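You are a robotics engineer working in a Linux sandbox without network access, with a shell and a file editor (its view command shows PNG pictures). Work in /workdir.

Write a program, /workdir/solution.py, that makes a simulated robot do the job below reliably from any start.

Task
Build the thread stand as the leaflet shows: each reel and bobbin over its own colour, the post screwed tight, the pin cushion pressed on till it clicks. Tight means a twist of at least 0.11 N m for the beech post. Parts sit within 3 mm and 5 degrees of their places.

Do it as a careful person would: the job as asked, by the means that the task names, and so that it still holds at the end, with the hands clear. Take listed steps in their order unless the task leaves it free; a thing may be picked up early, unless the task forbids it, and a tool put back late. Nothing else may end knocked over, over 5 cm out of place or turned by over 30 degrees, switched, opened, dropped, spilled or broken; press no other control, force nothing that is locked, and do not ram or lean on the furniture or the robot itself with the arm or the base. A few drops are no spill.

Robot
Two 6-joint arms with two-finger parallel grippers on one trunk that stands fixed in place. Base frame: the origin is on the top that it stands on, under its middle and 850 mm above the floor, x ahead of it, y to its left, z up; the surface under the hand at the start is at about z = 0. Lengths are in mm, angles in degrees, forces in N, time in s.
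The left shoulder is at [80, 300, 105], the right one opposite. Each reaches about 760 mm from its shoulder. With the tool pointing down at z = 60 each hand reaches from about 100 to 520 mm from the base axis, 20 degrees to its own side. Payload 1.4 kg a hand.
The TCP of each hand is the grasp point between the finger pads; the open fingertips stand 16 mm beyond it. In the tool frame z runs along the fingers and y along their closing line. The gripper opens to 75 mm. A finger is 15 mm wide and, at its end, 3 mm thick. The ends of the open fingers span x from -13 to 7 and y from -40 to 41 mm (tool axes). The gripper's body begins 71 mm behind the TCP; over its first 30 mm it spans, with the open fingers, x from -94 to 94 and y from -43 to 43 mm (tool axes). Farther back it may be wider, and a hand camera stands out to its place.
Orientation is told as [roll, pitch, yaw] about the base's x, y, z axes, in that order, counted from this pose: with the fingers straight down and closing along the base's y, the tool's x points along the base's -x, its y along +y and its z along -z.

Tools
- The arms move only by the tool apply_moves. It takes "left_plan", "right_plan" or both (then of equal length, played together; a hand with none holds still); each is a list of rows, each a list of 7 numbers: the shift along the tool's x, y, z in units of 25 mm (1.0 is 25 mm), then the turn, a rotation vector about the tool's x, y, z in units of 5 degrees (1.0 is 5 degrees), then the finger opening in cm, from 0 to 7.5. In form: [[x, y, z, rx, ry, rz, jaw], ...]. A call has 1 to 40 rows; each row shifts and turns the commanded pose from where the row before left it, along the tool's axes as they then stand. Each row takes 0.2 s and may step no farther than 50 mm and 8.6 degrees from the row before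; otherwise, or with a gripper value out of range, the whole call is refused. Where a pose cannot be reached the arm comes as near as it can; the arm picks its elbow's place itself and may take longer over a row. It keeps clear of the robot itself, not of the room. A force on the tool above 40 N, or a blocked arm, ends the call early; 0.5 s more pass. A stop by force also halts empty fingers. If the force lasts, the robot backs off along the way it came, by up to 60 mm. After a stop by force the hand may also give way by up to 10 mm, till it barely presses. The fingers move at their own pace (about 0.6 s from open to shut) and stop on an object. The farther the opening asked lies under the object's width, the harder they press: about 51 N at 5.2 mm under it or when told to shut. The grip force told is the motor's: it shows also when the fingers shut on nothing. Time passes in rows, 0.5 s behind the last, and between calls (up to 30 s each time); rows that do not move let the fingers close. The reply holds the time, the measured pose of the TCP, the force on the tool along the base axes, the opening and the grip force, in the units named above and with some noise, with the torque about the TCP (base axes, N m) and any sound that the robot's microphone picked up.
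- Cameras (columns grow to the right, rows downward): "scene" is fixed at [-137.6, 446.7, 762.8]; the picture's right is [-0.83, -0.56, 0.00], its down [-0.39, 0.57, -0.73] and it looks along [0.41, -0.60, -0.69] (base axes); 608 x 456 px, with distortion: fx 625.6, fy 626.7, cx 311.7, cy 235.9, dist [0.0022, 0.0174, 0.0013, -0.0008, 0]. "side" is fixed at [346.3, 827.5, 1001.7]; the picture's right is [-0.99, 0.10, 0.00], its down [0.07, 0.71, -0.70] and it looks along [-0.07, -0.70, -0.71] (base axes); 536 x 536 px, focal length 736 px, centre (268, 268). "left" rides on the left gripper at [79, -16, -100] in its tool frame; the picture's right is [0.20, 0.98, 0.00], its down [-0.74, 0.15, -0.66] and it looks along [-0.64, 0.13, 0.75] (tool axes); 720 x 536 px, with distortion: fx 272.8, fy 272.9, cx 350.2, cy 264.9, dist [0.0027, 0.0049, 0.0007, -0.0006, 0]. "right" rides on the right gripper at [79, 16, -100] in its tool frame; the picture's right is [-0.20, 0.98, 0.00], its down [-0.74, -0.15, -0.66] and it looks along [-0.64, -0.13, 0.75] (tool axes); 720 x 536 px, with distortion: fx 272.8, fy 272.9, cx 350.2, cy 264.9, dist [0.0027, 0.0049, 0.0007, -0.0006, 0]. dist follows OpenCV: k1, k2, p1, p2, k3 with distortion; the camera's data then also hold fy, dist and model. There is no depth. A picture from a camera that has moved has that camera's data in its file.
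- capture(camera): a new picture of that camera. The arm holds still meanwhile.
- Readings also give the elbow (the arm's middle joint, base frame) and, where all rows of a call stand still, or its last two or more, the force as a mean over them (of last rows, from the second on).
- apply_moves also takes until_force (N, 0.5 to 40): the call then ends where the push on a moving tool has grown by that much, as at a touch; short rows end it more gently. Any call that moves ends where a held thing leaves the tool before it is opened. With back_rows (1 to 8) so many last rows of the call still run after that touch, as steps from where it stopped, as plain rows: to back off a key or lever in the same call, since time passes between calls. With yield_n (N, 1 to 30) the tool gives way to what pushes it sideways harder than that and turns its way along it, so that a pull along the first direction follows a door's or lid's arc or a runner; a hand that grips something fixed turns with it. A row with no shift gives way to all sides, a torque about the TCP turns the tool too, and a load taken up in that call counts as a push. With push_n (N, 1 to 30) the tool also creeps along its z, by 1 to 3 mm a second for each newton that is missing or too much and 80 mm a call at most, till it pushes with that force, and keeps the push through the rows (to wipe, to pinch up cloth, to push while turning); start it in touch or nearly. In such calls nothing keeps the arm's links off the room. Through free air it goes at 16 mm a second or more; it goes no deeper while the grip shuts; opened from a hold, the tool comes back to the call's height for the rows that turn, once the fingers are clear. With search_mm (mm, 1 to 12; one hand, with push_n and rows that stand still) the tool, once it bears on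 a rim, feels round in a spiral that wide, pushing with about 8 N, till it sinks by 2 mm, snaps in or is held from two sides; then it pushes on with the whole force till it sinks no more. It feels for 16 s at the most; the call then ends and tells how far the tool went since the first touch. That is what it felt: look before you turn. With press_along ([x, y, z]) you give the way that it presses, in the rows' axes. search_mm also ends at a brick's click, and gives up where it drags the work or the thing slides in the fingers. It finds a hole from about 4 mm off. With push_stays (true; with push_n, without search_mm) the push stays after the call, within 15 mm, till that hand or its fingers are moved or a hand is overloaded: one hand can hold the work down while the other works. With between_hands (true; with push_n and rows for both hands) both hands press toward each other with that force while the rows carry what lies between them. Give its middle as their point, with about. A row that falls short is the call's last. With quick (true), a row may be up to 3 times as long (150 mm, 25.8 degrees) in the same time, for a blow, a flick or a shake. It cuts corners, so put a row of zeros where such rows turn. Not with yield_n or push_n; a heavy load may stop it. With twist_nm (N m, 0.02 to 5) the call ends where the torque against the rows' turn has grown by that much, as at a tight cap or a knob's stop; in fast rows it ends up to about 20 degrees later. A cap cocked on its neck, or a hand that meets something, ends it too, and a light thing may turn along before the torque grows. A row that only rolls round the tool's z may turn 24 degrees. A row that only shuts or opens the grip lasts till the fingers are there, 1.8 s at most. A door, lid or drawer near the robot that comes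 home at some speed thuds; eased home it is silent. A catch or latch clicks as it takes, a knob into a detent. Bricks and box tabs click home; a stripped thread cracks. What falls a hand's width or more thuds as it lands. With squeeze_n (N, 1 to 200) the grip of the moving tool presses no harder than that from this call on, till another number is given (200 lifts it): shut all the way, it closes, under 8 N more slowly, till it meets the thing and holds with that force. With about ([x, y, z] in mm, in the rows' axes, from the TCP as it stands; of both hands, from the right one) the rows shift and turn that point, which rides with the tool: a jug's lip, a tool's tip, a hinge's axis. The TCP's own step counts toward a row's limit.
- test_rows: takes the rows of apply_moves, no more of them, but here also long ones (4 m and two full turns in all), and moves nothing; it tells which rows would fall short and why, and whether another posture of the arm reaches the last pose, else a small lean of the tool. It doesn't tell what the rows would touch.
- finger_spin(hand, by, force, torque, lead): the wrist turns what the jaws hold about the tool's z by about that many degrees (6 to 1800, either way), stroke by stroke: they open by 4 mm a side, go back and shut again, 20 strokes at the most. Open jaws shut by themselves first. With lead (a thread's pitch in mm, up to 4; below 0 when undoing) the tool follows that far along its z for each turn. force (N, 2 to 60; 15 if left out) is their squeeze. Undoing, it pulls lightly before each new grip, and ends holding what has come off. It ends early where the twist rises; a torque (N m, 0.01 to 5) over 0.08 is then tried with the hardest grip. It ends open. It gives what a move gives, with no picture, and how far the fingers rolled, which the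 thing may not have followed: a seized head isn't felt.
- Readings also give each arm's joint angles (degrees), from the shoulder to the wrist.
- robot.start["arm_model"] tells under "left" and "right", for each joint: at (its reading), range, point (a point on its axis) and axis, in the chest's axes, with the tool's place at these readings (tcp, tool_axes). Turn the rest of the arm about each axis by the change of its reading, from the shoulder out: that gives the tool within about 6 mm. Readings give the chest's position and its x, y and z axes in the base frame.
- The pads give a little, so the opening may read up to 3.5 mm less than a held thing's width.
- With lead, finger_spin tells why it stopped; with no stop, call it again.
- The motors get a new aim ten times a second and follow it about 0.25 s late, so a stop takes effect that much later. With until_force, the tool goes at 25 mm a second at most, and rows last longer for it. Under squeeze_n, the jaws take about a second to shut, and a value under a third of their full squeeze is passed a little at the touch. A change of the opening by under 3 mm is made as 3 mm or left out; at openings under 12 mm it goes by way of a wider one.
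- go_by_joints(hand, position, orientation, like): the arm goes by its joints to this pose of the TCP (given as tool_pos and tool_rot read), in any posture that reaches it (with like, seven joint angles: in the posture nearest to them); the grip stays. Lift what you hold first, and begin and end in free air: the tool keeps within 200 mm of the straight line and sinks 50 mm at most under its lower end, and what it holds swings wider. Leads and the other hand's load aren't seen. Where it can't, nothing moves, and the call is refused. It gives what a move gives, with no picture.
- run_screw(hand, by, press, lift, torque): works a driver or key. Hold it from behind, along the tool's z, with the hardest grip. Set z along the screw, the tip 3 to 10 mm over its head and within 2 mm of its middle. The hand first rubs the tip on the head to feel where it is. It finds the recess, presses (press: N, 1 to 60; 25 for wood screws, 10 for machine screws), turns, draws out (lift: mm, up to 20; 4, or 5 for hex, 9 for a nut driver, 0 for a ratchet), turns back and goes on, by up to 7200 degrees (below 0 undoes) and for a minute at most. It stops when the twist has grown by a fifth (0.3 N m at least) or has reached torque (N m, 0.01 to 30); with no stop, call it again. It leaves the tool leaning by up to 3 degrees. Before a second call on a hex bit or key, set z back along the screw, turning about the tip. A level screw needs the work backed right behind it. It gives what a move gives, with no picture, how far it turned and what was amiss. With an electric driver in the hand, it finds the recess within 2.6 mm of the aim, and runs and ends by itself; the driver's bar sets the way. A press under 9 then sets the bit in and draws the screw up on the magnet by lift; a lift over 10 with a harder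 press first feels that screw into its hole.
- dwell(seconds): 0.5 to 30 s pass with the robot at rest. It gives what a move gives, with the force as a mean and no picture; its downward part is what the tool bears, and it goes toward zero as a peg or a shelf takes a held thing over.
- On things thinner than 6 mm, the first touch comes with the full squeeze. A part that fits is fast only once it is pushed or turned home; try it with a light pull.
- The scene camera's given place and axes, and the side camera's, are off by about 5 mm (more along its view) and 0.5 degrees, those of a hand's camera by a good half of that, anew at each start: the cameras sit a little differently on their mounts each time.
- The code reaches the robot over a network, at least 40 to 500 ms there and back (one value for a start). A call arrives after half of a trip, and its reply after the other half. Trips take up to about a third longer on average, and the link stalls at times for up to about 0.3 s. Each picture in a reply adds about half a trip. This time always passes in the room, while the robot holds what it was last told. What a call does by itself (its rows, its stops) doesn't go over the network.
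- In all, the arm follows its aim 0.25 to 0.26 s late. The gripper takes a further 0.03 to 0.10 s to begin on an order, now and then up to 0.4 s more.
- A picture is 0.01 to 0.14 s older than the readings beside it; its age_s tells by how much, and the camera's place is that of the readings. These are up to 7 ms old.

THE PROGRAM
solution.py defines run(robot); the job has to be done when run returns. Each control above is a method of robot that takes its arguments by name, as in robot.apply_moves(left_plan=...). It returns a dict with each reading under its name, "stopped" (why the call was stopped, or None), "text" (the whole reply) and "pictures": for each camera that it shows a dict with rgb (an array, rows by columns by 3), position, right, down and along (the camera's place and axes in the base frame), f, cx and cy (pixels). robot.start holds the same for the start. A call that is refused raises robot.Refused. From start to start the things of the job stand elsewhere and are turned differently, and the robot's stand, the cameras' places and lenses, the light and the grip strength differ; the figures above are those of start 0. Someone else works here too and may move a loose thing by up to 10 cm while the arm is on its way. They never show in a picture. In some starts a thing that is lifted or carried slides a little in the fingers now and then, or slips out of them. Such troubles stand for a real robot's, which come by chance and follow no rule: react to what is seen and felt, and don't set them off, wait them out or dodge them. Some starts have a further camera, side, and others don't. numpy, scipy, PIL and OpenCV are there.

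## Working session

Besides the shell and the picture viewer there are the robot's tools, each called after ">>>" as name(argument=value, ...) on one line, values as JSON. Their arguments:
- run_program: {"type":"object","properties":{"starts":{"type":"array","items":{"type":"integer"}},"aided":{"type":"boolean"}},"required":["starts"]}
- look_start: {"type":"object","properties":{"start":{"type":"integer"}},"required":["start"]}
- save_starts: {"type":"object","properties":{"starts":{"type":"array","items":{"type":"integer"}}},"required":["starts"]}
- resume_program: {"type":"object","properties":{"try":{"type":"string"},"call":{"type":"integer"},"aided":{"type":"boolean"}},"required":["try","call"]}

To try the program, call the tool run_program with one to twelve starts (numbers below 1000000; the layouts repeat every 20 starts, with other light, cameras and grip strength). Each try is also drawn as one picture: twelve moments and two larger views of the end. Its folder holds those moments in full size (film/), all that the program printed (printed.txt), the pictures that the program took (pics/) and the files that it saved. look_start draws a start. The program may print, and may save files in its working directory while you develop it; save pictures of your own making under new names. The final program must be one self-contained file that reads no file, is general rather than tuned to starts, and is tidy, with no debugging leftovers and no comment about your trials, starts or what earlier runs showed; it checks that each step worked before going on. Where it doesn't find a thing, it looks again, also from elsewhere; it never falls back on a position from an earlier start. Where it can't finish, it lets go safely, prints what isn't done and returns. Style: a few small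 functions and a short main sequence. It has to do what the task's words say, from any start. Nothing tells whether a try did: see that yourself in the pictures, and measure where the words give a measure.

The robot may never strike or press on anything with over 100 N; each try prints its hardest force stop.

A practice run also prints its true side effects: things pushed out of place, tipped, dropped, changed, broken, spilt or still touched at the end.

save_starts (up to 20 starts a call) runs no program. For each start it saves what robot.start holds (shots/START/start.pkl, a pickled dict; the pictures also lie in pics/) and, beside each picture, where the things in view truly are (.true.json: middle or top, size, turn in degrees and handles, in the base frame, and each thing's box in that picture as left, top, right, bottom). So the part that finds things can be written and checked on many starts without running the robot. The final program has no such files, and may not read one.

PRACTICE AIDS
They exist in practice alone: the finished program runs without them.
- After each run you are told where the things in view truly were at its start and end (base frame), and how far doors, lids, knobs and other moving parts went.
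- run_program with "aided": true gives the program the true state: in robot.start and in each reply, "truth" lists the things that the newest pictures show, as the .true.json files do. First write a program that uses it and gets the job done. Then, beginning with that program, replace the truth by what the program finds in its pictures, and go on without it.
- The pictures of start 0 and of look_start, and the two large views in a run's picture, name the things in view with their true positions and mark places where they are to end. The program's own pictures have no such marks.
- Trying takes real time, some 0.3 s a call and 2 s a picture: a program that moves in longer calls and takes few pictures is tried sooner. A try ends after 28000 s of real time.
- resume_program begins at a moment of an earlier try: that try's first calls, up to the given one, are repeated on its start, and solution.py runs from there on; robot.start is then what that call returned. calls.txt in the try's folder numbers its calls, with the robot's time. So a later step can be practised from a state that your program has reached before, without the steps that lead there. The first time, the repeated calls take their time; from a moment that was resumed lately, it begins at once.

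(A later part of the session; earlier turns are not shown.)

```bash
cd /workdir && ls && wc -l src/*.py && cat mk.sh && cat src/d_arm.py
```

```text
__pycache__
arm0.py
cache
cs.py
cu.py
dbg.py
drift.py
drift2.py
e1.py
fing.pkl
fing.py
kin.py
kk.py
lagdata.py
lib.py
mk.sh
mont.py
ms.py
mv.py
offplan.py
ov.py
pf.py
pf2.py
pf3.py
pf4.py
pf5.py
pics
pnp.pkl
pnp.py
rl.py
rp.py
runs
sends.py
shots
solution.py
src
src_old1
src_old2
src_old3
src_old4
src_old5
st.py
start0
sv.py
t.py
t1.py
t10.py
t11.py
t12.py
t13.py
t14.py
t15.py
t16.py
t17.py
t2.py
t3.py
t4.py
t5.py
t6.py
t7.py
t8.py
t9.py
tl.py
v
vis0.py
x0.py
x1.py
x10.py
x11.py
x12.py
x13.py
x2.py
x3.py
x4.py
x5.py
x6.py
x7.py
x8.py
x9.py
xc.py
   89 src/a_geo.py
  157 src/b_shapes.py
  259 src/c_vision.py
  321 src/d_arm.py
  142 src/e_bench.py
  224 src/f_job.py
  167 src/g_steps.py
   13 src/h_main.py
  147 src/z_dev.py
 1519 total
#!/bin/bash
# mk.sh main.py [run dir with survey.pkl | run:checkpoint ...] -> dev solution.py ; lib.py for offline use
cd /workdir; cat src/[a-y]_*.py > lib.py; m=$1; shift
python3 - "$@" > /tmp/cal.txt <<'P'
import sys,pickle
C={};S=None
for d in sys.argv[1:]:
    if ':' in d:
        d,n=d.split(':');S=pickle.load(open(f'runs/{d}/states.pkl','rb'))[n];print('resume after',S[0],'calls',file=sys.stderr)
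    else:
        k,c=pickle.load(open(f'runs/{d}/survey.pkl','rb'));C[k]=c
print('CACHE = '+repr(C));print('STATE = '+repr(S))
P
cat lib.py $m /tmp/cal.txt src/z_dev.py > solution.py; python3 -m py_compile solution.py

# ---------------------------------------------------------------- the arms

JOINTS = [0, 1, 3, 4, 5, 6]
FRICTION = np.array([0.4, 0.3, 0.8, 0.75, 0.6, 0.6])     # how far an unloaded joint trails its command
STIFFNESS = np.radians([80, 80, 80, 10, 10, 10])         # N m for a degree that a joint gives way
PLAY = np.array([0.18, 0.0, 0.0, 0.0, 0.06, 0.0])        # how far a link trails its motor
# Spread of what the readings miss: six joint offsets, sag of three joints per N m, shift of the arm's base.
ERROR_SPREAD = np.array([3.0] * 6 + [0.3] * 3 + [1.0, 1.0, 2.0])
JOINT_NOISE = 0.1
CAMERA_ROOM = 70.0     # between the hand's camera and the middle of the arm's own base
FORCE_STEP = 4.0
POISE = 9.0     # the height from which the last, exact move down begins


def read_pose(reply, side):
    roll, pitch, yaw = reply[side + "_tool_rot"]
    R = turn([0, 0, yaw]) @ turn([0, pitch, 0]) @ turn([roll, 0, 0])
    return pose(reply[side + "_tool_pos"], R @ hand_axes(0, 0))


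def told_angles(T):
    """A tool pose's orientation as the robot tells it."""
    R = T[:3, :3] @ hand_axes(0, 0).T
    return np.degrees([np.arctan2(R[2, 1], R[2, 2]), -np.arcsin(R[2, 0]), np.arctan2(R[1, 0], R[0, 0])])


def squared(axes):
    """The rotation matrix nearest to three given axes."""
    u, _, v = np.linalg.svd(np.array(axes, float).T)
    return u @ v


class Chain:
    """An arm's kinematics."""

    def __init__(self, start, side):
        model, chest = start["arm_model"][side], np.array(start["chest position"])
        self.rest, self.limits = np.array(model["at"])[JOINTS], np.array(model["range"], float)[JOINTS]
        self.points, self.axes = np.array(model["point"])[JOINTS] + chest, np.array(model["axis"])[JOINTS]
        self.axes /= norm(self.axes, axis=1, keepdims=True)
        self.tool = pose(model["tcp"] + chest, squared(model["tool_axes"]))

    def forward(self, q):
        """The tool's pose, and the joints' points and axes."""
        T, points, axes = np.eye(4), [], []
        for point, axis, angle in zip(self.points, self.axes, q - self.rest):
            points.append(T[:3, :3] @ point + T[:3, 3])
            axes.append(T[:3, :3] @ axis)
            R = turn(axis * angle)
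            T = T @ pose(point - R @ point, R)
        return T @ self.tool, np.array(points), np.array(axes)

    def slopes(self, q):
        """The tool's pose, and its step for a degree of each joint."""
        T, points, axes = self.forward(q)
        return T, np.hstack([np.radians(np.cross(axes, T[:3, 3] - points)) @ T[:3, :3], axes @ T[:3, :3]]).T

    def guess(self, T):
        """Rough joint angles for a tool pose."""
        heading = bearing(T[:2, 3] - self.points[0, :2])
        swing = (bearing(T[:2, 1]) - 90 - heading + 180) % 360 - 180
        return np.array([heading * self.axes[0, 2], 20, 85, 65, 90, swing * self.axes[5, 2]])

    def inverse(self, goal, q):
        """Joint angles near q that reach the goal, or None."""
        for _ in range(25):
            T, slopes = self.slopes(q)
            miss = step_to(T, goal)
            if np.abs(miss).max() < 2e-3:
                return q
            change = np.linalg.solve(slopes.T @ slopes + 1e-3 * np.eye(6), slopes.T @ miss)
            q = q + change * min(1, 25 / np.abs(change).max())
        return None

    def loads(self, q):
        """Torque of the arm's weight about its three pitch joints."""
        T, points, axes = self.forward(q)
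        masses = np.array([1.5, 1.0, 0.4, 0.9])[:, None] * 9.81e-3
        middles = np.array([points[1:3].mean(0), points[2:4].mean(0), points[4], carry(T, [0, 0, -110])])
        return np.array([np.cross(UP, (masses * (middles - points[j]))[j - 1:].sum(0)) @ axes[j] for j in (1, 2, 3)])


class Arm:
    """One arm. Its poses are true ones: the readings, corrected by what its camera has taught."""

    def __init__(self, robot, side):
        self.robot, self.side, self.chain = robot, side, Chain(robot.start, side)
        self.base = self.chain.points[0, :2]
        self.errors, self.links = np.zeros(len(ERROR_SPREAD)), self.chain.rest
        self.read(robot.start)
        self.jaw = min(self.opening, 75.0)
        self.held = self.grasp = self.felt = self.plan = self.taken_at = None
        self.clicked = False
        picture = robot.start["pictures"][side]
        camera = pose(picture["position"], squared([picture[k] for k in ("right", "down", "along")]))
        self.mount = inv(read_pose(robot.start, side)) @ camera
        self.gains = white_balance(picture, self.mount)
        self.command = self.motors

    def read(self, reply):
        """Takes the joint angles from a reply; the tool's pose, told more finely, refines them."""
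        self.reply, self.opening = reply, reply[self.side + "_grip_width"]
        told = np.array(reply[self.side + "_joint angles"])[JOINTS]
        T, slopes = self.chain.slopes(told)
        miss = step_to(T, read_pose(reply, self.side))
        self.motors = told + np.linalg.solve(slopes.T @ slopes + 0.5 * np.eye(6), slopes.T @ miss)
        self.links = np.clip(self.links, self.motors - PLAY, self.motors + PLAY)

    def bend(self, q, errors):
        return errors[:6] + np.r_[0, errors[6:9] * self.chain.loads(q), 0, 0]

    def tool_at(self, q, errors):
        return shifted(self.chain.forward(q + self.bend(q, errors))[0], errors[9:])

    @property
    def tool(self):
        return self.tool_at(self.links, self.errors)

    @property
    def tip(self):
        """The lower end of the held part in the tool's frame: as seen, and corrected by touch."""
        return self.grasp[:3, 3] + self.felt

    def fits(self, q, margin=1.2):
        """Whether the joints are within their limits and the hand's camera is clear of the arm's base."""
        camera = carry(self.chain.forward(q)[0], [98, 0, -100])
        return (np.all((q > self.chain.limits[:, 0] + margin) & (q < self.chain.limits[:, 1] - margin))
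                and norm(camera[:2] - self.base) > CAMERA_ROOM + 4 * margin - max(camera[2] - 170, 0))

    def joints_for(self, T, margin=1.2):
        """The joint angles, as they would be read, at which the tool truly is at T; None if out of reach."""
        q = self.chain.inverse(shifted(T, -self.errors[9:]), self.chain.guess(T))
        if q is None:
            return None
        q = q - self.bend(q - self.errors[:6], self.errors)
        return q if self.fits(q, margin) else None

    def call(self, control, **arguments):
        try:
            self.read(control(**arguments))
        except self.robot.Refused as why:
            raise Failed(f"the {self.side} arm refused: {why}") from None
        if self.held and self.held.kind == "cushion" and any(word in self.reply["text"] for word in ("snap", "click")):
            self.clicked = True

    def send(self, commands, rest=1):
        """Plays joint commands as rows."""
        rows, T = [], self.chain.forward(self.command)[0]
        for q in commands:
            goal = self.chain.forward(q)[0]
            step = step_to(T, goal)
            for left in range(int(max(norm(step[:3]) / 45, norm(step[3:]) / 8)) + 1, 0, -1):
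                step = step_to(T, goal) / left
                rows.append([*(step[:3] / 25).tolist(), *(step[3:] / 5).tolist(), self.jaw / 10])
                T = nudged(T, step)
            self.command = q
        rows += [[0.0] * 6 + [self.jaw / 10]] * rest
        for i in range(0, len(rows), 40):
            self.call(self.robot.apply_moves, **{self.side + "_plan": rows[i:i + 40]})
            if self.reply["stopped"] or "out of reach" in self.reply["text"]:
                raise Failed(f"the {self.side} arm was stopped: {self.reply['stopped'] or 'out of reach'}")

    def relax(self):
        """Sets the command to where the arm is, so that no joint pulls."""
        q, T = self.motors, self.chain.forward(self.motors)[0]
        self.call(self.robot.go_by_joints, hand=self.side, position=T[:3, 3].tolist(),
                  orientation=told_angles(T).tolist(), like=np.insert(q, 2, 0).tolist())
        self.command = q

    def go(self, stops, pace=30.0, urge=0.0, load=0.0):
        """Takes the joints through the stops; each leads by its friction and play while it moves."""
        q, lead, commands = self.links, self.command - self.links, []
        for stop in stops:
            step = step_to(self.chain.forward(q)[0], self.chain.forward(stop)[0])
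            count = int(max(norm(step[:3]) / pace, norm(step[3:]) / (pace / 5))) + 1
            push = np.clip((stop - q) / 0.1, -1, 1)
            drag = FRICTION + PLAY
            drag[1] += self.chain.loads(stop)[0] * (0.065 if push[1] > 0 else 0.12)
            if urge:
                drag = np.maximum(drag, np.sign(push) * lead + urge - np.abs(stop - q))
            lead = push * drag + (1 - np.abs(push)) * np.clip(lead, -FRICTION / 2, FRICTION / 2)
            commands += [q + (stop - q) * (i + 1) / count + lead + load for i in range(count)]
            self.links, q = q, stop
        self.send(commands)

    def reach(self, T):
        q = self.joints_for(T)
        if q is None:
            raise Failed(f"the {self.side} arm does not reach {T[:3, 3].round()}")
        return q

    def move(self, *goals, pace=30.0):
        self.go([self.reach(goal) for goal in goals], pace)

    def line(self, goal, pace=12.0):
        """Moves straight to the goal."""
        self.move(*between(self.tool, goal, pace), pace=pace + 1)

    def poise(self, goal):
        """Moves straight to just over the goal, from where the shoulder alone lowers the tool to it."""
        q = self.reach(goal)
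        q[1] -= np.degrees(POISE / norm(goal[:2, 3] - self.base))
        self.relax()
        self.line(self.tool_at(q, self.errors))

    def way_to(self, point, target):
        """Turns of the base, the shoulder and the wrist that bring a point of the tool to a target."""
        T, points, axes = self.chain.forward(self.links + self.bend(self.links, self.errors))
        levers = np.radians(np.cross(axes, carry(T, point) - points)).T
        return levers, target - carry(self.tool, point)

    def off_line(self, point, target):
        """How far a point of the tool would pass by the target if the shoulder alone lowered it."""
        levers, miss = self.way_to(point, target)
        return norm(miss - levers[:, 1] * miss[2] / levers[2, 1])

    def aim(self, point, target, tolerance):
        """Sets the arm so that lowering it by its shoulder alone brings a point of the tool to the target.

        The wrist moves in jerks of a few millimetres, so it is nudged until one of them ends near enough.
        """
        for _ in range(30):
            if self.off_line(point, target) < tolerance:
                break
            levers, miss = self.way_to(point, target)
            change = np.zeros(6)
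            change[[0, 1, 3]] = np.linalg.solve(levers[:, [0, 1, 3]], miss)
            change[1] = (miss[2] + POISE) / levers[2, 1] if miss[2] > -POISE / 2 else 0
            change[np.abs(change) * norm(levers, axis=0) < 0.7 * tolerance] = 0
            self.go([self.links + change], urge=0.15)
        self.relax()

    def lower(self, point, height, pace=4.0):
        """Lowers a point of the tool by the shoulder alone, so that the other joints do not stir."""
        levers, miss = self.way_to(point, UP * height)
        self.go([self.links + np.eye(6)[1] * miss[2] / levers[2, 1]], pace, urge=0.15)

    def set_jaw(self, opening):
        self.jaw = float(opening)
        self.send([], rest=2)

    def spin(self, angle, torque, pitch):
        """Screws on what stands between the fingers; tells how far it turned and whether it got tight."""
        self.call(self.robot.finger_spin, hand=self.side, by=angle, force=20, torque=torque, lead=pitch)
        outcome = self.reply["fingers rolled"], "torque asked for" in self.reply["text"]
        self.relax()
        return outcome

    def press(self, goal, most):
        """Pushes the held part straight down, harder wherever it sticks, until it clicks or the force is used up.

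        Each joint is commanded past its place by as much as the force bends it, so that the push stays upright.
        """
        force = FORCE_STEP
        while force <= most and not self.clicked:
            height = self.tool[2, 3]
            bend = np.degrees(self.way_to(self.tip, UP)[0][2]) / -1000 / STIFFNESS
            self.go([self.reach(raised(goal, max(height - goal[2, 3], 0) - 4))], load=force * bend)
            if self.tool[2, 3] > height - 0.8:
                force += FORCE_STEP
        self.relax()

    def look(self):
        view = View(self.robot.capture(camera=self.side)["pictures"][self.side], self.gains)
        view.arm, view.joints, view.opening = self, self.links, self.opening
        return self.locate(view)

    def locate(self, view):
        """Gives one of this arm's views the camera pose that the present calibration says."""
        view.gripper = Gripper(self.tool_at(view.joints, self.errors), view.opening)
        view.pose = view.gripper.pose @ self.mount
        return view

    def facing(self, place, tilt, swing=0.0):
        """A tool pose at a place, facing away from the arm's base but for swing."""
        return pose(place, hand_axes(bearing(np.asarray(place)[:2] - self.base) + swing, tilt))


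class Fix:
    """A sighting of a thing at rest, kept for the calibration."""

    def __init__(self, view, thing, seen):
        self.arm, self.joints, self.thing = view.arm, view.joints, thing
        self.in_tool = inv(view.gripper.pose) @ seen.pose
        ray = np.r_[(inv(seen.pose) @ view.pose)[:3, 3], 0, 0, 0] * (0.002 if thing.kind == "foot" else 0.01)
        self.spread = inv(seen.weight + 1e-6 * np.eye(6)) + np.outer(ray, ray)

    def miss(self, errors, step=np.zeros(6)):
        return step_to(self.arm.tool_at(self.joints, errors) @ self.in_tool, nudged(self.thing.pose, step))

    def linearised(self):
        """The miss, its slopes by the arm's errors and by the thing's place, and its weight."""
        errors = self.arm.errors
        miss = self.miss(errors)
        by_errors = np.array([self.miss(errors + 0.01 * e) - miss for e in np.eye(len(errors))]).T / 0.01
        by_place = np.array([self.miss(errors, 0.01 * e) - miss for e in np.eye(6)[[0, 1, 5]]]).T / 0.01
        return miss, by_errors, by_place, inv(self.spread + JOINT_NOISE ** 2 * by_errors[:, :6] @ by_errors[:, :6].T)


def calibrate(fixes):
    """Fits the arms' errors and the things' places to the fixes."""
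    arms, things = list({fix.arm: 0 for fix in fixes}), list({fix.thing: 0 for fix in fixes})
    size, split = len(ERROR_SPREAD), len(ERROR_SPREAD) * len(arms)
    prior = np.r_[np.tile(ERROR_SPREAD, len(arms)), np.full(3 * len(things), 100.0)] ** -2.0
    for tolerance in (200, 30, 10, 5, 4, 4):
        weight = np.diag(prior)
        pull = -prior * np.r_[np.concatenate([arm.errors for arm in arms]), np.zeros(3 * len(things))]
        for fix in fixes:
            miss, by_errors, by_place, trust = fix.linearised()
            slope = np.zeros((6, len(prior)))
            a, t = size * arms.index(fix.arm), split + 3 * things.index(fix.thing)
            slope[:, a:a + size], slope[:, t:t + 3] = by_errors, by_place
            trust = trust / (1 + miss @ trust @ miss / tolerance ** 2)
            weight += slope.T @ trust @ slope
            pull -= slope.T @ trust @ miss
        change = np.linalg.solve(weight, pull)
        for arm, step in zip(arms, change[:split].reshape(-1, size)):
            arm.errors = arm.errors + step
        for thing, (x, y, yaw) in zip(things, change[split:].reshape(-1, 3)):
            thing.pose = nudged(thing.pose, [x, y, 0, 0, 0, yaw])
```

```bash
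cd /workdir && cat src/e_bench.py src/h_main.py src/z_dev.py
```

```text
# ---------------------------------------------------------------- the bench

# Each kind: the height on which it stands at first, how high over the foot it sits in the end,
# and how far it slides from where it begins to go on.
FLOORS = {"post": TRAY_FLOOR, "spindle": RACK_FLOOR, "reel": TRAY_FLOOR, "bobbin": TRAY_FLOOR, "cushion": TRAY_FLOOR}
SEATS = {"post": (1.3, 12.1), "spindle": (-18.6, PIN_LENGTH), "reel": (8.0, 62.4), "bobbin": (50.0, 20.4),
         "cushion": (97.2, 11.4)}


class Step:
    """One part to be mounted; seat and entry are places of its lower end, counted from the foot."""

    def __init__(self, kind, colour, ring=None):
        self.kind, self.colour = kind, colour
        self.name = f"{colour} {kind}" + (f" over the {ring} ring" if ring else "")
        self.seat = np.array([*RINGS.get(ring, (0, 0)), SEATS[kind][0]])
        self.entry = self.seat + UP * SEATS[kind][1]


STEPS = [Step("post", "wood"), *(Step("spindle", "brass", ring) for ring in RINGS),
         *(Step(kind, ring, ring) for kind in ("reel", "bobbin") for ring in RINGS), Step("cushion", "purple")]
# Views of the whole bench: distance from the arm's base, bearing inward, height, tilt, swing.
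OVERVIEW = [(250, -12, 185, 12, 0), (290, 5, 180, 15, 25), (220, 25, 175, 5, 0), (250, 50, 180, 10, 0),
            (300, 45, 175, 18, -20)]
# Views of the foot: distance before it, to its side, height, tilt, swing.
CLOSE_VIEWS = [(30, 40, 170, 18, 20), (70, -40, 150, 30, -25), (20, -30, 120, 20, 25), (40, 30, 100, 27, -20),
               (90, 0, 120, 40, 0), (-10, 0, 110, 10, 0), (0, 0, 70, 20, 0)]
PARKED = (240, -25, 200, 15)
UPRIGHT = [6, 6, 3, 1, 1, 0.01]


def overview_pose(arm, distance, inward, height, tilt, swing=0):
    place = arm.base + distance * turn([0, 0, -inward * np.sign(arm.base[1])])[:2, 0]
    return arm.facing(np.r_[place, height], tilt, swing)


def overview_poses(arm, attempt):
    """Where the hand looks at the bench from; each attempt has other places."""
    change = np.array([[0, 0, 0, 0, 0], [-30, 10, 0, 0, -12], [25, -10, 0, 5, 12]])[attempt % 3]
    poses = [overview_pose(arm, *(place + change)) for place in OVERVIEW]
    return [T for T in poses if arm.joints_for(T, 3) is not None]


def park(arm, height=215.0):
    """Takes the hand up, as upright as the arm can hold it there, and aside."""
    poses = (arm.facing(np.r_[arm.tool[:2, 3], height], tilt) for tilt in range(10, 60, 3))
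    arm.move(*itertools.islice((T for T in poses if arm.joints_for(T, 4) is not None), 1), overview_pose(arm, *PARKED))


class Bench:
    """The arms, and what they know of the foot and the loose parts."""

    def __init__(self, robot):
        self.arms = [Arm(robot, side) for side in ("right", "left")]
        self.stand, self.parts = Stand(), []

    @property
    def steps_left(self):
        return STEPS[len(self.stand.parts):]

    @property
    def holder(self):
        return next((arm for arm in self.arms if arm.held), None)

    def survey(self, attempt):
        """Calibrates both arms on the foot, then finds the parts."""
        views, fixes = [], []
        for arm in self.arms:
            arm.relax()
            park(arm, 175)
        for arm in self.arms:
            views += self.study_foot(arm, attempt, fixes)
            park(arm)
        fixes += self.find_loose_parts([view.arm.locate(view) for view in views])
        calibrate(fixes)

    def study_foot(self, arm, attempt, fixes):
        foot, views = self.stand, []
        for T in overview_poses(arm, attempt):
            arm.move(T)
            views.append(arm.look())
        arm.mount = find_mount(views, arm.mount)
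        fixes += self.find_stand([arm.locate(view) for view in views])
        for before, aside, height, tilt, swing in CLOSE_VIEWS:
            calibrate(fixes)
            middle = foot.pose[:3, 3]
            offset = turn([0, 0, bearing(middle[:2] - arm.base) + swing]) @ [-before, aside, height - FOOT_TOP]
            T = arm.facing(middle + offset, tilt, swing)
            if arm.joints_for(T, 4) is not None:
                arm.move(T)
                view = arm.look()
                seen = sight(view, foot, [8, 8, 8, 2, 2, 2], search=15)
                if seen.score > 0.7:
                    fixes.append(Fix(view, foot, seen))
        calibrate(fixes)
        return views

    def find_stand(self, views):
        """Finds the foot where it was or anywhere else."""
        foot, fixes, least = self.stand, [], 0.7 - 0.02 * len(self.stand.parts)
        for view in views:
            seen = sight(view, foot, ROUGHLY, search=15) if foot.parts else NOT_SEEN
            if seen.score < least:
                seen = find_foot(view, foot.parts)
            if seen.score > least and seen.count > 120:
                fixes.append(Fix(view, foot, seen))
                foot.pose = pose([*seen.pose[:2, 3], FOOT_TOP], turn([0, 0, bearing(seen.pose[:2, 0])]))
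        if not fixes:
            raise Failed("the foot is not to be seen")
        return fixes

    def find_loose_parts(self, views):
        """Finds the parts that are still to be mounted; the next one may have been started on its seat."""
        self.parts, fixes, first = [], [], self.steps_left[0]
        on_seat = carry(self.stand.pose, np.linspace(first.seat, first.entry, 4))
        for (kind, colour), count in Counter((step.kind, step.colour) for step in self.steps_left).items():
            guesses = on_seat if (kind, colour) == (first.kind, first.colour) else ()
            sightings = [(view, seen) for view in views
                         for seen in candidates(view, Part(kind, colour), FLOORS[kind], UPRIGHT, count + 2, guesses)
                         if not self.stand.has(kind, seen.pose)]
            for T, group in agreed_places(sightings, count):
                if abs(T[2, 3] - FLOORS[kind]) < 6:
                    T[2, 3] = FLOORS[kind]
                self.parts.append(Part(kind, colour, T))
                fixes += [Fix(view, self.parts[-1], seen) for view, seen in group if seen.score > 0.55]
        return fixes


def agreed_places(sightings, count):
    """The places on which the sightings agree best, each with the sightings that show it."""
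    for _ in range(count):
        if not sightings:
            return
        places = np.array([seen.pose[:3, 3] for _, seen in sightings])
        votes = np.array([seen.score ** 4 * min(seen.count, 60) for _, seen in sightings])
        near = norm(places[:, None] - places, axis=2) < 9
        group = near[(near @ votes).argmax()]
        middle = np.average(places[group], 0, votes[group])
        yield pose(middle), list(itertools.compress(sightings, group))
        sightings = list(itertools.compress(sightings, norm(places - middle, axis=1) > 30))


def run(robot):
    bench = Bench(robot)
    if persist("survey", bench.survey):
        for step in STEPS:
            if not persist(step.name, lambda attempt: do_step(bench, step, attempt)):
                break
        persist("clearing the hands", lambda attempt: clear_hands(bench))
    if bench.steps_left:
        print("Not done:", ", ".join(step.name for step in bench.steps_left))
    else:
        print("The thread stand is built.")

# ---- development only
import pickle, time, traceback
np.set_printoptions(precision=2, suppress=True, linewidth=200)
class Tap:
    def __init__(s, robot):
        s.robot, s.start, s.Refused, s.log, s.truth = robot, robot.start, robot.Refused, [], robot.start.get('truth')
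    def __getattr__(s, name):
        def call(**kw):
            o = getattr(s.robot, name)(**kw)
            s.truth = o.get('truth', s.truth)
            s.log.append((name, kw, o))
            return o
        return call
def truth(robot, word):
    return [t for t in robot.truth if word in t['name']]
_look = Arm.look
VIEWS = []
def look(self):
    v = _look(self)
    VIEWS.append((len(self.robot.log) - 1, self.side, v.joints, v.opening, v.gripper.pose, v.pose))
    return v
Arm.look = look
_survey = Bench.survey
def survey(b, attempt=0):
    global BENCH; BENCH = b
    st = b.arms[0].robot.start
    key = repr((st['left_tool_pos'], st['right_tool_pos']))
    if key in CACHE:
        arms, foot, parts = CACHE[key]
        for a, (e, m) in zip(b.arms, arms):
            a.errors, a.mount = np.array(e), np.array(m)
            a.relax(); park(a, 175)
        b.stand.pose = np.array(foot)
        b.parts = [Part(k, c, np.array(T)) for k, c, T in parts]
    else:
        _survey(b, attempt)
    note('errors', [a.errors[:6].round(1).tolist() for a in b.arms], len(b.parts))
    c = ([(a.errors.tolist(), a.mount.tolist()) for a in b.arms], b.stand.pose.tolist(), [(p.kind, p.colour, p.pose.tolist()) for p in b.parts])
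    pickle.dump((key, c), open('survey.pkl', 'wb'))
    pickle.dump([(a.errors, a.mount) for a in b.arms] + [b.stand.pose], open('cal.pkl', 'wb'))
Bench.survey = survey
_see = see
def see(bench, view, thing, spread, *a):
    before = thing.pose
    _sight = globals()['sight']; got = []
    def sight_(*a, **k):
        got.append(_sight(*a, **k)); return got[-1]
    globals()['sight'] = sight_
    try: ok = _see(bench, view, thing, spread, *a)
    finally: globals()['sight'] = _sight
    SEEN.append((VIEWS[-1][0], thing.kind, getattr(thing, 'colour', None), getattr(thing, 'sunk', 0) if thing.kind != 'foot' else [(p.kind, p.colour, p.pose) for p in thing.parts], before, thing.pose, got[-1].score, spread))
    if (ok if spread is SLIPPED else got[-1].score < 0.55): note('   see', thing.name, round(got[-1].score, 2), got[-1].count, ok, spread, step_to(before, thing.pose)[:5].round(1))
    return ok
SEEN = []
_run = run
def run(robot):
    global TAP
    tap = TAP = Tap(robot)
    try:
        _run(tap)
        verdict(tap)
    except Exception:
        print(traceback.format_exc()[-1500:])
    finally:
        for n, kw, o in tap.log:
            for p in o.get('pictures', {}).values():
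                p['rgb'] = cv2.imencode('.png', p['rgb'])[1]
        open('dev.txt', 'w').write('\n'.join(NOTES) + '\n')
        pickle.dump((robot.start, tap.log, VIEWS, SEEN, SENDS), open('log.pkl', 'wb'))

def enc(o):
    if isinstance(o, (Bench, Arm, Chain, Stand, Part)):
        return ('obj', type(o).__name__, {k: enc(v) for k, v in o.__dict__.items() if k not in ('robot', 'reply', 'plan')})
    if isinstance(o, list): return [enc(v) for v in o]
    if isinstance(o, np.ndarray): return ('arr', o.tolist())
    if isinstance(o, np.generic): return o.item()
    return o
def dec(o, robot):
    if isinstance(o, tuple) and o[0] == 'obj':
        x = globals()[o[1]].__new__(globals()[o[1]]); x.__dict__.update({k: dec(v, robot) for k, v in o[2].items()})
        if o[1] in ('Arm', 'Bench'): x.robot, x.reply = robot, robot.start
        return x
    if isinstance(o, tuple) and o[0] == 'arr': return np.array(o[1])
    if isinstance(o, list): return [dec(v, robot) for v in o]
    return o
STATES = {}
def checkpoint(b, name):
    r = b.arms[0].robot
    STATES[name] = (len(r.log), enc(b)); pickle.dump(STATES, open('states.pkl', 'wb'))
def tr(robot, word, near=0):
    ts = [t for t in robot.truth if word in t['name'] and 'tray' not in t['name']]
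    t = min(ts, key=lambda t: norm(np.array(t['centre']) - near), default=None)
    return t and (t['centre'], t['yaw'], t['tilt'], t['foot_top_z'][0])
def text(o): return [l for l in o['text'].split('\n') if not l.startswith(('left_', 'right_', 'chest', 'right joints', 'left joints'))]
SENDS = []
_send = Arm.send
def send(self, commands, *a, **k):
    m0, c0 = self.motors, self.command
    _send(self, commands, *a, **k)
    SENDS.append((len(self.robot.log) - 1, self.side, m0, c0, self.command, self.motors, self.tool, len(commands)))
Arm.send = send

NOTES = []
def note(*a):
    NOTES.append(' '.join(map(str, (len(TAP.log) - 1, *a))))
def true_error(b, arm):
    """estimate minus truth of the held part's middle against the foot: along the ray, sideways, up"""
    f = [t for t in TAP.truth or [] if 'foot' in t['name']]; p = arm.held
    c = [t for t in TAP.truth or [] if p.kind in t['name'] and 'tray' not in t['name']]
    if not f or not c: return None
    mid = carry(arm.tool @ arm.grasp, UP * p.height / 2); ray = mid - (arm.tool @ arm.mount)[:3, 3]; ray /= norm(ray)
    est = mid + arm.tool[:3, :3] @ arm.felt - b.stand.pose[:3, 3]
    t = min(c, key=lambda t: norm(np.array(t['centre']) - [*f[0]['centre'][:2], 27.6] - est))
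    side = np.cross(ray, UP); side /= norm(side)
    return (np.array([ray, side, np.cross(side, ray)]) @ (est - t['centre'] + np.array([*f[0]['centre'][:2], 27.6]))).round(1), t['tilt']
def wrap(name, after, owner=None):
    old = getattr(owner, name) if owner else globals()[name]
    def new(*a, **k):
        r = old(*a, **k); after(r, *a, **k); return r
    setattr(owner, name, new) if owner else globals().__setitem__(name, new)
def _held(b, arm): return held_off(b, arm, b.steps_left[0].entry).round(1), arm.reply[arm.side + '_ft_force']
wrap('plan_for', lambda r, b, part, step: note('==', step.name, r.arm.side, r[1:], part.pose[:3, 3].round()))
wrap('line_up', lambda r, b, arm, *a: note(' lined', _held(b, arm)[0], 'lean', round(lean_of(inv(b.stand.pose) @ arm.tool @ arm.grasp), 1), 'err', true_error(b, arm)))
wrap('lower_to', lambda r, b, arm, place: note(' lowered', *_held(b, arm)))
wrap('press', lambda r, arm, *a: note(' pressed', r, *_held(BENCH, arm), [(round(o.get(arm.side + '_tool_pos', [0] * 3)[2], 1), o.get(arm.side + '_ft_force', [0] * 3)[2]) for n, k, o in TAP.log[-16:] if n != 'capture']), Arm)
wrap('spin', lambda r, *a: note(' spin', r), Arm)
wrap('confirm', lambda r, b, arm, part, step: (note(' confirmed', step_to(SEEN[-1][4], SEEN[-1][5])[:5].round(1), round(SEEN[-1][6], 2)), checkpoint(b, str(len(b.stand.parts)))))
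wrap('look_round', lambda r, b, n: note(' looked round', b.stand.pose[:3, 3].round(), [(p.name, p.pose[:3, 3].round().tolist()) for p in b.parts]))
_init = Failed.__init__
def _failed(self, why):
    Exception.__init__(self, why); note('FAILED', why, [(t['name'], t['centre'], t['tilt']) for t in TAP.truth or [] if t['tilt'] > 8])
Failed.__init__ = _failed
def verdict(tap):
    if not tap.truth: return
    seen = {}
    for cam in ('scene',):
        tap.capture(camera=cam)
    T = tap.truth; f = [t for t in T if 'foot' in t['name']][0]
    want = {'spindle': 54, 'reel': 57, 'bobbin': 84, 'post': 83, 'cushion': 142}
    bad = []
    for t in T:
        k = [k for k in want if k in t['name'] and 'tray' not in t['name']]
        if k:
            d = norm(np.array(t['centre'][:2]) - f['centre'][:2]) - (0 if k[0] in ('post', 'cushion') else 67.9)
            if abs(d) > 2 or abs(t['centre'][2] - want[k[0]]) > 1 or t['tilt'] > 3: bad.append((t['name'], t['centre'], t['tilt']))
    print('VERDICT', len(T), 'off:', bad, 'calls', len(tap.log), 'heard', [(i, o['heard']) for i, (n, k, o) in enumerate(tap.log) if 'heard' in o])
```

```bash
cd /workdir && cat src/f_job.py src/g_steps.py
```

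```text
# ---------------------------------------------------------------- planning

# Where each kind is gripped: height on the part, its width there, and how far beyond the TCP that lies.
HOLDS = {"post": (74, 26.6, 0), "spindle": (62, 5.6, 0), "reel": (38, 30.6, 0), "bobbin": (9, 20.4, 10),
         "cushion": (20, 46.4, 0)}
ROOM = 8.0      # between each open finger and the part
WAY_ROOM = 16.0
HOVER = 52.0    # from where the hand looks at a part before it takes it
APPROACH = 18.0     # how high over its entry a part arrives
Plan = namedtuple("Plan", "arm tilt pick_swing place_swing")


def grip_pose(arm, part, T, tilt, swing):
    """The tool's pose for holding a part that is at T."""
    height, _, beyond = HOLDS[part.kind]
    return nudged(arm.facing(carry(T, UP * height), tilt, swing), [0, 0, -beyond, 0, 0, 0])


def obstacles(bench, part, around=None):
    """Points on all other things, but for those that stand right at a given place."""
    points = np.vstack([thing.skin() for thing in [bench.stand, *bench.parts] if thing is not part])
    return points if around is None else points[norm(points[:, :2] - around[:2], axis=1) > 18]


def clearance(T, opening, points, gap=False):
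    near = points[norm(points - T[:3, 3], axis=1) < 190]
    camera_height = carry(T, [98, 0, -76])[2] - FOOT_TOP
    return Gripper(T, opening, (BODY, CAMERA)).distance(near, gap).min(initial=camera_height)


def best_swing(bench, arm, part, T, tilt, rise):
    """The merit of the best swing for gripping a part at T and moving it up by rise, and that swing."""
    points, best = obstacles(bench, part, T[:3, 3]), (-np.inf, 0)
    for swing in sorted(range(-108, 109, 12), key=abs):
        poses = [raised(grip_pose(arm, part, T, tilt, swing), h) for h in np.linspace(0, rise, 4)]
        if 10 - abs(swing) / 25 > best[0] and all(arm.joints_for(P, 3) is not None for P in poses[::3]):
            room = min(clearance(P, HOLDS[part.kind][1] + 2 * ROOM, points) for P in poses)
            best = max(best, (min(room, 10) - abs(swing) / 25, swing))
    return best


def plan_for(bench, part, step):
    """The best arm and grip for taking a part to its seat."""
    merits, seat, rise = {}, bench.stand.pose @ pose(step.seat), step.entry[2] - step.seat[2] + APPROACH
    for arm, tilt in itertools.product(bench.arms, (6, 12, 17, 22, 28, 35, 42)):
        (pick, pick_swing), (place, place_swing) = (best_swing(bench, arm, part, T, tilt, h)
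                                                    for T, h in ((part.pose, 30), (seat, rise)))
        strain = abs(tilt - 12) / 8 + norm(seat[:2, 3] - arm.base) / 150
        merits[Plan(arm, tilt, pick_swing, place_swing)] = min(pick, place) + (pick + place) / 10 - strain
    best = max(merits, key=merits.get)
    if merits[best] < -8:
        raise Failed(f"no arm has room to take the {part.name} to its place")
    return best


def lifted(arm, T, rise):
    """T raised, and tilted as far as the arm's reach demands."""
    axis = turn([0, 0, bearing(T[:2, 3] - arm.base)])[:, 1]
    for tilt in (0, -4, 4, -8, 8, -12, 12, -16, -20, -25, -30, -35):
        there = pose(T[:3, 3] + UP * rise, turn(tilt * axis) @ T[:3, :3])
        if arm.joints_for(there, 2.5) is not None:
            return there
    return raised(T, rise)


def travel(bench, arm, goal, jaw=None):
    """Parks the other arm, then takes this one to the goal."""
    for other in bench.arms:
        if other is not arm and norm(other.tool[:2, 3] - overview_pose(other, *PARKED)[:2, 3]) > 30:
            cross(bench, other, overview_pose(other, *PARKED))
    cross(bench, arm, goal, jaw)


def cross(bench, arm, goal, jaw=None):
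    """Takes the hand up, across on the lowest level that is clear, and down to the goal."""
    points, best, jaw = obstacles(bench, arm.held), (-np.inf, None), arm.jaw if jaw is None else jaw

    def room(q, opening, gap):
        T = arm.tool_at(q, arm.errors)
        return min(clearance(T, opening, points, gap), swept(arm, T, points)) if arm.fits(q, 0) else -np.inf
    up, down, cramped = [arm.links], [arm.reach(goal)], np.inf
    for level in range(90, 286, 15):
        for column, T, opening in ((up, arm.tool, arm.opening), (down, goal, jaw)):
            q = arm.joints_for(lifted(arm, T, level - T[2, 3])) if level > T[2, 3] + 5 else None
            if q is not None:
                column.append(q)
                cramped = min(cramped, room(q, opening, True) + WAY_ROOM - 3)
        across = np.linspace(up[-1], down[-1], int(np.abs(up[-1] - down[-1]).max() / 4) + 2)
        least = min(cramped, *(room(q, max(arm.opening, jaw), False) for q in across))
        if least > best[0]:
            best = least, up[1:], [*across[1:], *down[-2::-1]]
        if least > WAY_ROOM:
            break
    if best[0] < WAY_ROOM / 2:
        raise Failed(f"the {arm.side} arm finds no clear way to {goal[:3, 3].round()}")
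    if best[1]:
        arm.go(best[1])
    arm.jaw = jaw
    arm.go(best[2])


def swept(arm, T, points):
    """The room round what the hand holds when it is at T."""
    if arm.held is None:
        return np.inf
    arm.held.pose = T @ arm.grasp
    return arm.held.distance(points).min(initial=arm.held.pose[2, 3] - FOOT_TOP + 18)


# ---------------------------------------------------------------- handling

# How far a held part may lie from where it is thought to be: after the grip, later on, and after a slip.
GRIPPED, STEADY, SLIPPED = [4, 2, 4, 2, 1, 0.01], [0.1, 0.5, 3, 0.3, 0.05, 0.01], [6, 2, 8, 2, 6, 0.01]
SLIDES = (7, 14, 21, 28)    # guesses at how far it has slid down between the fingers
TCP = np.zeros(3)


def see(bench, view, thing, spread, search=12, least=0.4, guess=None):
    """Corrects a thing's pose by a view, if that shows it well enough; tells how well, else 0."""
    seen = sight(view, thing, spread, [t for t in [bench.stand, *bench.parts] if t is not thing], search, guess)
    if seen.score <= least:
        return 0.0
    thing.pose = seen.pose
    return seen.score


def see_stand(bench, view):
    return see(bench, view, bench.stand, [3, 3, 2, 1, 1, 1])


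def holds_on(arm):
    return arm.opening > HOLDS[arm.held.kind][1] - 4.5


def look_at_held(bench, arm, spread=STEADY):
    """Corrects the grasp by a new picture, and gives that picture."""
    part, view = arm.held, arm.look()
    if not holds_on(arm):
        raise Failed(f"the {part.name} is not in the hand")
    thought = part.pose = arm.tool @ arm.grasp
    score = see(bench, view, part, spread, 6)
    for slide in SLIDES if spread is GRIPPED and score < 0.75 else ():
        slid = nudged(thought, [0, 0, -slide, 0, 0, 0])
        score = see(bench, view, part, GRIPPED, 6, max(score + 0.1, 0.55), slid) or score
    for search in (0, 20, 0):
        score = see(bench, view, part, SLIPPED, search, max(score + 0.07, 0.47)) or score
    arm.grasp = inv(arm.tool) @ part.pose
    return view


def grip(bench, part, plan):
    """Closes the fingers on a part, guided by eye."""
    arm = plan.arm

    def place():
        return grip_pose(arm, part, part.pose, plan.tilt, plan.pick_swing)
    travel(bench, arm, lifted(arm, place(), HOVER), HOLDS[part.kind][1] + 2 * ROOM)
    if not see(bench, arm.look(), part, [5, 5, 2, 0.7, 0.7, 0.01], 15):
        raise Failed(f"the {part.name} is not where it was")
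    if norm(arm.tool[:2, 3] - place()[:2, 3]) > 4:
        arm.move(lifted(arm, place(), HOVER))
    arm.poise(place())
    if not see(bench, arm.look(), part, [2, 2, 1, 0.5, 0.5, 0.01]):
        raise Failed(f"the {part.name} is not where it was")
    arm.aim(TCP, place()[:3, 3], 1.3)
    for _ in range(3):
        if arm.tool[2, 3] > place()[2, 3] + 2.5:
            arm.lower(TCP, place()[2, 3])
    arm.set_jaw(0)
    grasp = inv(arm.tool) @ part.pose
    axis = grasp[:3, 2] * [1, 0, 1] / norm(grasp[::2, 2])
    arm.held, arm.grasp = part, pose(grasp[:3, 3] * [1, 0, 1], np.c_[np.cross([0, 1, 0], axis), [0, 1, 0], axis])
    arm.plan, arm.taken_at, arm.felt = plan, arm.tool, np.zeros(3)


def carrying_pose(bench, arm, place):
    """The tool's pose at which the held part is upright at a place on the stand."""
    T = bench.stand.pose @ pose(place)
    heading = bearing(T[:2, 3] - arm.base) + arm.plan.place_swing - bearing(T[:2, 0])
    return T @ pose(R=turn([0, 0, heading])) @ inv(shifted(arm.grasp, arm.felt))


def held_off(bench, arm, place):
    """Where the held part is, counted from a place on the stand."""
    return carry(inv(bench.stand.pose), carry(arm.tool, arm.tip)) - place


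def line_up(bench, arm, place, tolerance):
    """Aims the held part at a place on the stand just under it, and checks that by eye."""
    for _ in range(4):
        arm.aim(arm.tip, carry(bench.stand.pose, place), 0.8 * tolerance)
        see_stand(bench, look_at_held(bench, arm))
        if arm.off_line(arm.tip, carry(bench.stand.pose, place)) < tolerance:
            return


def lower_to(bench, arm, place):
    arm.lower(arm.tip, carry(bench.stand.pose, place)[2])


def learn_from_touch(bench, arm, rim):
    """The held part bears on a rim of known height: that tells how far along the camera's ray it is."""
    ray = arm.tip - arm.mount[:3, 3]
    arm.felt = arm.felt - ray * np.clip(held_off(bench, arm, rim)[2], -3, 3) / (arm.tool[2, :3] @ ray)


def let_go(arm):
    part, arm.held = arm.held, None
    part.pose = arm.tool @ arm.grasp
    arm.set_jaw(HOLDS[part.kind][1] + 2 * ROOM)
    arm.line(lifted(arm, arm.tool, 30))


def put_back(bench, arm):
    """Sets the held part down where it was taken."""
    sunk = PIN_LENGTH if arm.held.kind == "spindle" else 0.0
    place = carry(arm.taken_at, arm.tip)
    travel(bench, arm, raised(arm.taken_at, sunk + APPROACH))
    arm.poise(raised(arm.taken_at, sunk))
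    arm.aim(arm.tip, place + UP * sunk, 0.5)
    arm.lower(arm.tip, place[2] - 3)
    let_go(arm)


# ---------------------------------------------------------------- the steps

TWIST = 0.18        # N m, with a margin over the 0.11 that count as tight
PITCH = 1.0
FEELING = np.vstack([np.zeros((3, 3)), circle(6)[[0, 3, 1, 4, 2, 5]]])     # where a part is tried, one place after the other
LEEWAY = {"post": 0.55, "spindle": 0.55, "reel": 1.2, "bobbin": 1.2, "cushion": 0.55}     # how well each kind is aimed
TRIAL_FORCE, SEATING_FORCE, CLICK_FORCE = 16.0, 24.0, 32.0
ATTEMPTS = 5


def is_started(bench, arm, step, depth):
    """Whether the held part is on its seat by at least that depth."""
    off = held_off(bench, arm, step.entry)
    return norm(off[:2]) < 11 and off[2] < -depth


def take(bench, step):
    """Grips the nearest part that suits the step, and lifts it unless it is on its seat already."""
    parts = [part for part in bench.parts if (part.kind, part.colour) == (step.kind, step.colour)]
    if not parts:
        raise Failed("it is not to be seen")
    part = min(parts, key=lambda p: norm(p.pose[:3, 3] - carry(bench.stand.pose, step.seat)))
    plan = plan_for(bench, part, step)
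    grip(bench, part, plan)
    if is_started(bench, plan.arm, step, -3):
        see_stand(bench, look_at_held(bench, plan.arm, GRIPPED))
    else:
        part.sunk = 0.0
        plan.arm.line(raised(plan.arm.tool, 25))
        look_at_held(bench, plan.arm, GRIPPED)
    return plan.arm


def start_on(bench, arm, step):
    """Lowers the held part until it goes on its seat; after each miss it lifts and aims anew."""
    travel(bench, arm, carrying_pose(bench, arm, step.entry + UP * APPROACH))
    if not see_stand(bench, look_at_held(bench, arm, GRIPPED)):
        raise Failed("the foot is not where it was")
    arm.poise(carrying_pose(bench, arm, step.entry))
    snug = step.kind == "bobbin"
    for offset in 1.7 * LEEWAY[step.kind] * FEELING:
        line_up(bench, arm, step.entry + offset, LEEWAY[step.kind])
        lower_to(bench, arm, step.entry - UP * 11)
        if snug:
            arm.press(carrying_pose(bench, arm, step.seat), TRIAL_FORCE)
        see_stand(bench, look_at_held(bench, arm))
        if is_started(bench, arm, step, 6 if snug else 3.5):
            return
        learn_from_touch(bench, arm, step.entry)
        lower_to(bench, arm, step.entry + UP * POISE)
    raise Failed("it does not go on")


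def slide_home(bench, arm, step):
    """Takes a part that is started on its seat all the way down."""
    if step.kind != "bobbin" and held_off(bench, arm, step.seat)[2] > 4:
        arm.poise(carrying_pose(bench, arm, step.seat))
        lower_to(bench, arm, step.seat - UP * 4)
    if step.kind == "cushion" and not any(a.clicked for a in bench.arms):
        arm.press(carrying_pose(bench, arm, step.seat), CLICK_FORCE)
        if not arm.clicked:
            raise Failed("it does not click")
    elif held_off(bench, arm, step.seat)[2] > 2:
        arm.press(carrying_pose(bench, arm, step.seat), SEATING_FORCE)


def screw_tight(bench, post, step):
    """Turns the post, which stands on its stud, until the twist has twice risen to what is asked."""
    def place(arm):
        return raised(grip_pose(arm, post, bench.stand.pose @ pose(step.seat), 0, 0), 5)
    arms = [arm for arm in bench.arms if arm.joints_for(place(arm), 2) is not None]
    if not arms:
        raise Failed("no hand reaches straight over it")
    arm = min(arms, key=lambda a: norm(a.base - post.pose[:2, 3]))
    travel(bench, arm, lifted(arm, place(arm), HOVER), HOLDS["post"][1] + 2 * ROOM)
    rises = 0
    for _ in range(12):
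        post.pose = bench.stand.pose @ pose(step.seat + UP * 2)
        view = arm.look()
        if not (see_stand(bench, view) and see(bench, view, post, [2, 2, 3, 1, 1, 0.01])):
            raise Failed("it is not on its stud")
        arm.line(lifted(arm, place(arm), 14))
        arm.line(place(arm))
        rolled, tight = arm.spin(360, TWIST, PITCH)
        arm.line(lifted(arm, place(arm), 14))
        rises = rises + 1 if tight else 0
        if rises >= 2 and rolled < 20:
            return arm
    raise Failed("it does not get tight")


def confirm(bench, arm, part, step):
    """Checks by eye that the part sits on its seat; from then on it counts as mounted."""
    view = arm.look()
    see_stand(bench, view)
    part.pose, part.sunk = bench.stand.pose @ pose(step.seat), max(-step.seat[2], 0)
    seen = see(bench, view, part, [2, 2, 3, 2, 2, 0.01], 8)
    off = step_to(bench.stand.pose @ pose(step.seat), part.pose)
    if not seen or norm(off[:3]) > 2.7 or norm(off[3:5]) > 4.5:
        raise Failed("it does not sit on its seat")
    part.pose = pose(step.seat)
    bench.parts.remove(part)
    bench.stand.parts.append(part)


def mount(bench, step):
    """Takes one part to its seat, from wherever it is."""
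    arm = bench.holder or take(bench, step)
    part = arm.held
    if not is_started(bench, arm, step, -3):
        start_on(bench, arm, step)
    if step.kind != "post":
        slide_home(bench, arm, step)
    let_go(arm)
    if step.kind == "post":
        arm = screw_tight(bench, part, step)
    confirm(bench, arm, part, step)


def free_hand(bench):
    """Opens a hand that has lost its part, or whose part is safe on its seat."""
    for arm in bench.arms:
        arm.relax()
    arm = bench.holder
    if arm and (not holds_on(arm) or is_started(bench, arm, bench.steps_left[0], 2)):
        let_go(arm)


def look_round(bench, attempt):
    """Finds the foot anew, and the loose parts too if no hand holds one."""
    views = []
    for arm in bench.arms:
        for T in [] if arm.held else overview_poses(arm, attempt):
            travel(bench, arm, T, 75.0)
            views.append(arm.look())
    bench.find_stand(views)
    if not bench.holder:
        bench.find_loose_parts(views)


def clear_hands(bench):
    """Sets down what a hand still holds, and takes both hands aside."""
    free_hand(bench)
    if bench.holder:
        put_back(bench, bench.holder)
    for arm in bench.arms:
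        travel(bench, arm, overview_pose(arm, *PARKED))


def persist(name, work):
    """Calls work(attempt) until it succeeds, a few times at the most; tells whether it did."""
    for attempt in range(ATTEMPTS):
        try:
            work(attempt)
            return True
        except Failed as why:
            print(f"{name}: {why}")
    return False


def do_step(bench, step, attempt):
    if attempt:
        free_hand(bench)
        look_round(bench, attempt - 1)
    mount(bench, step)
```

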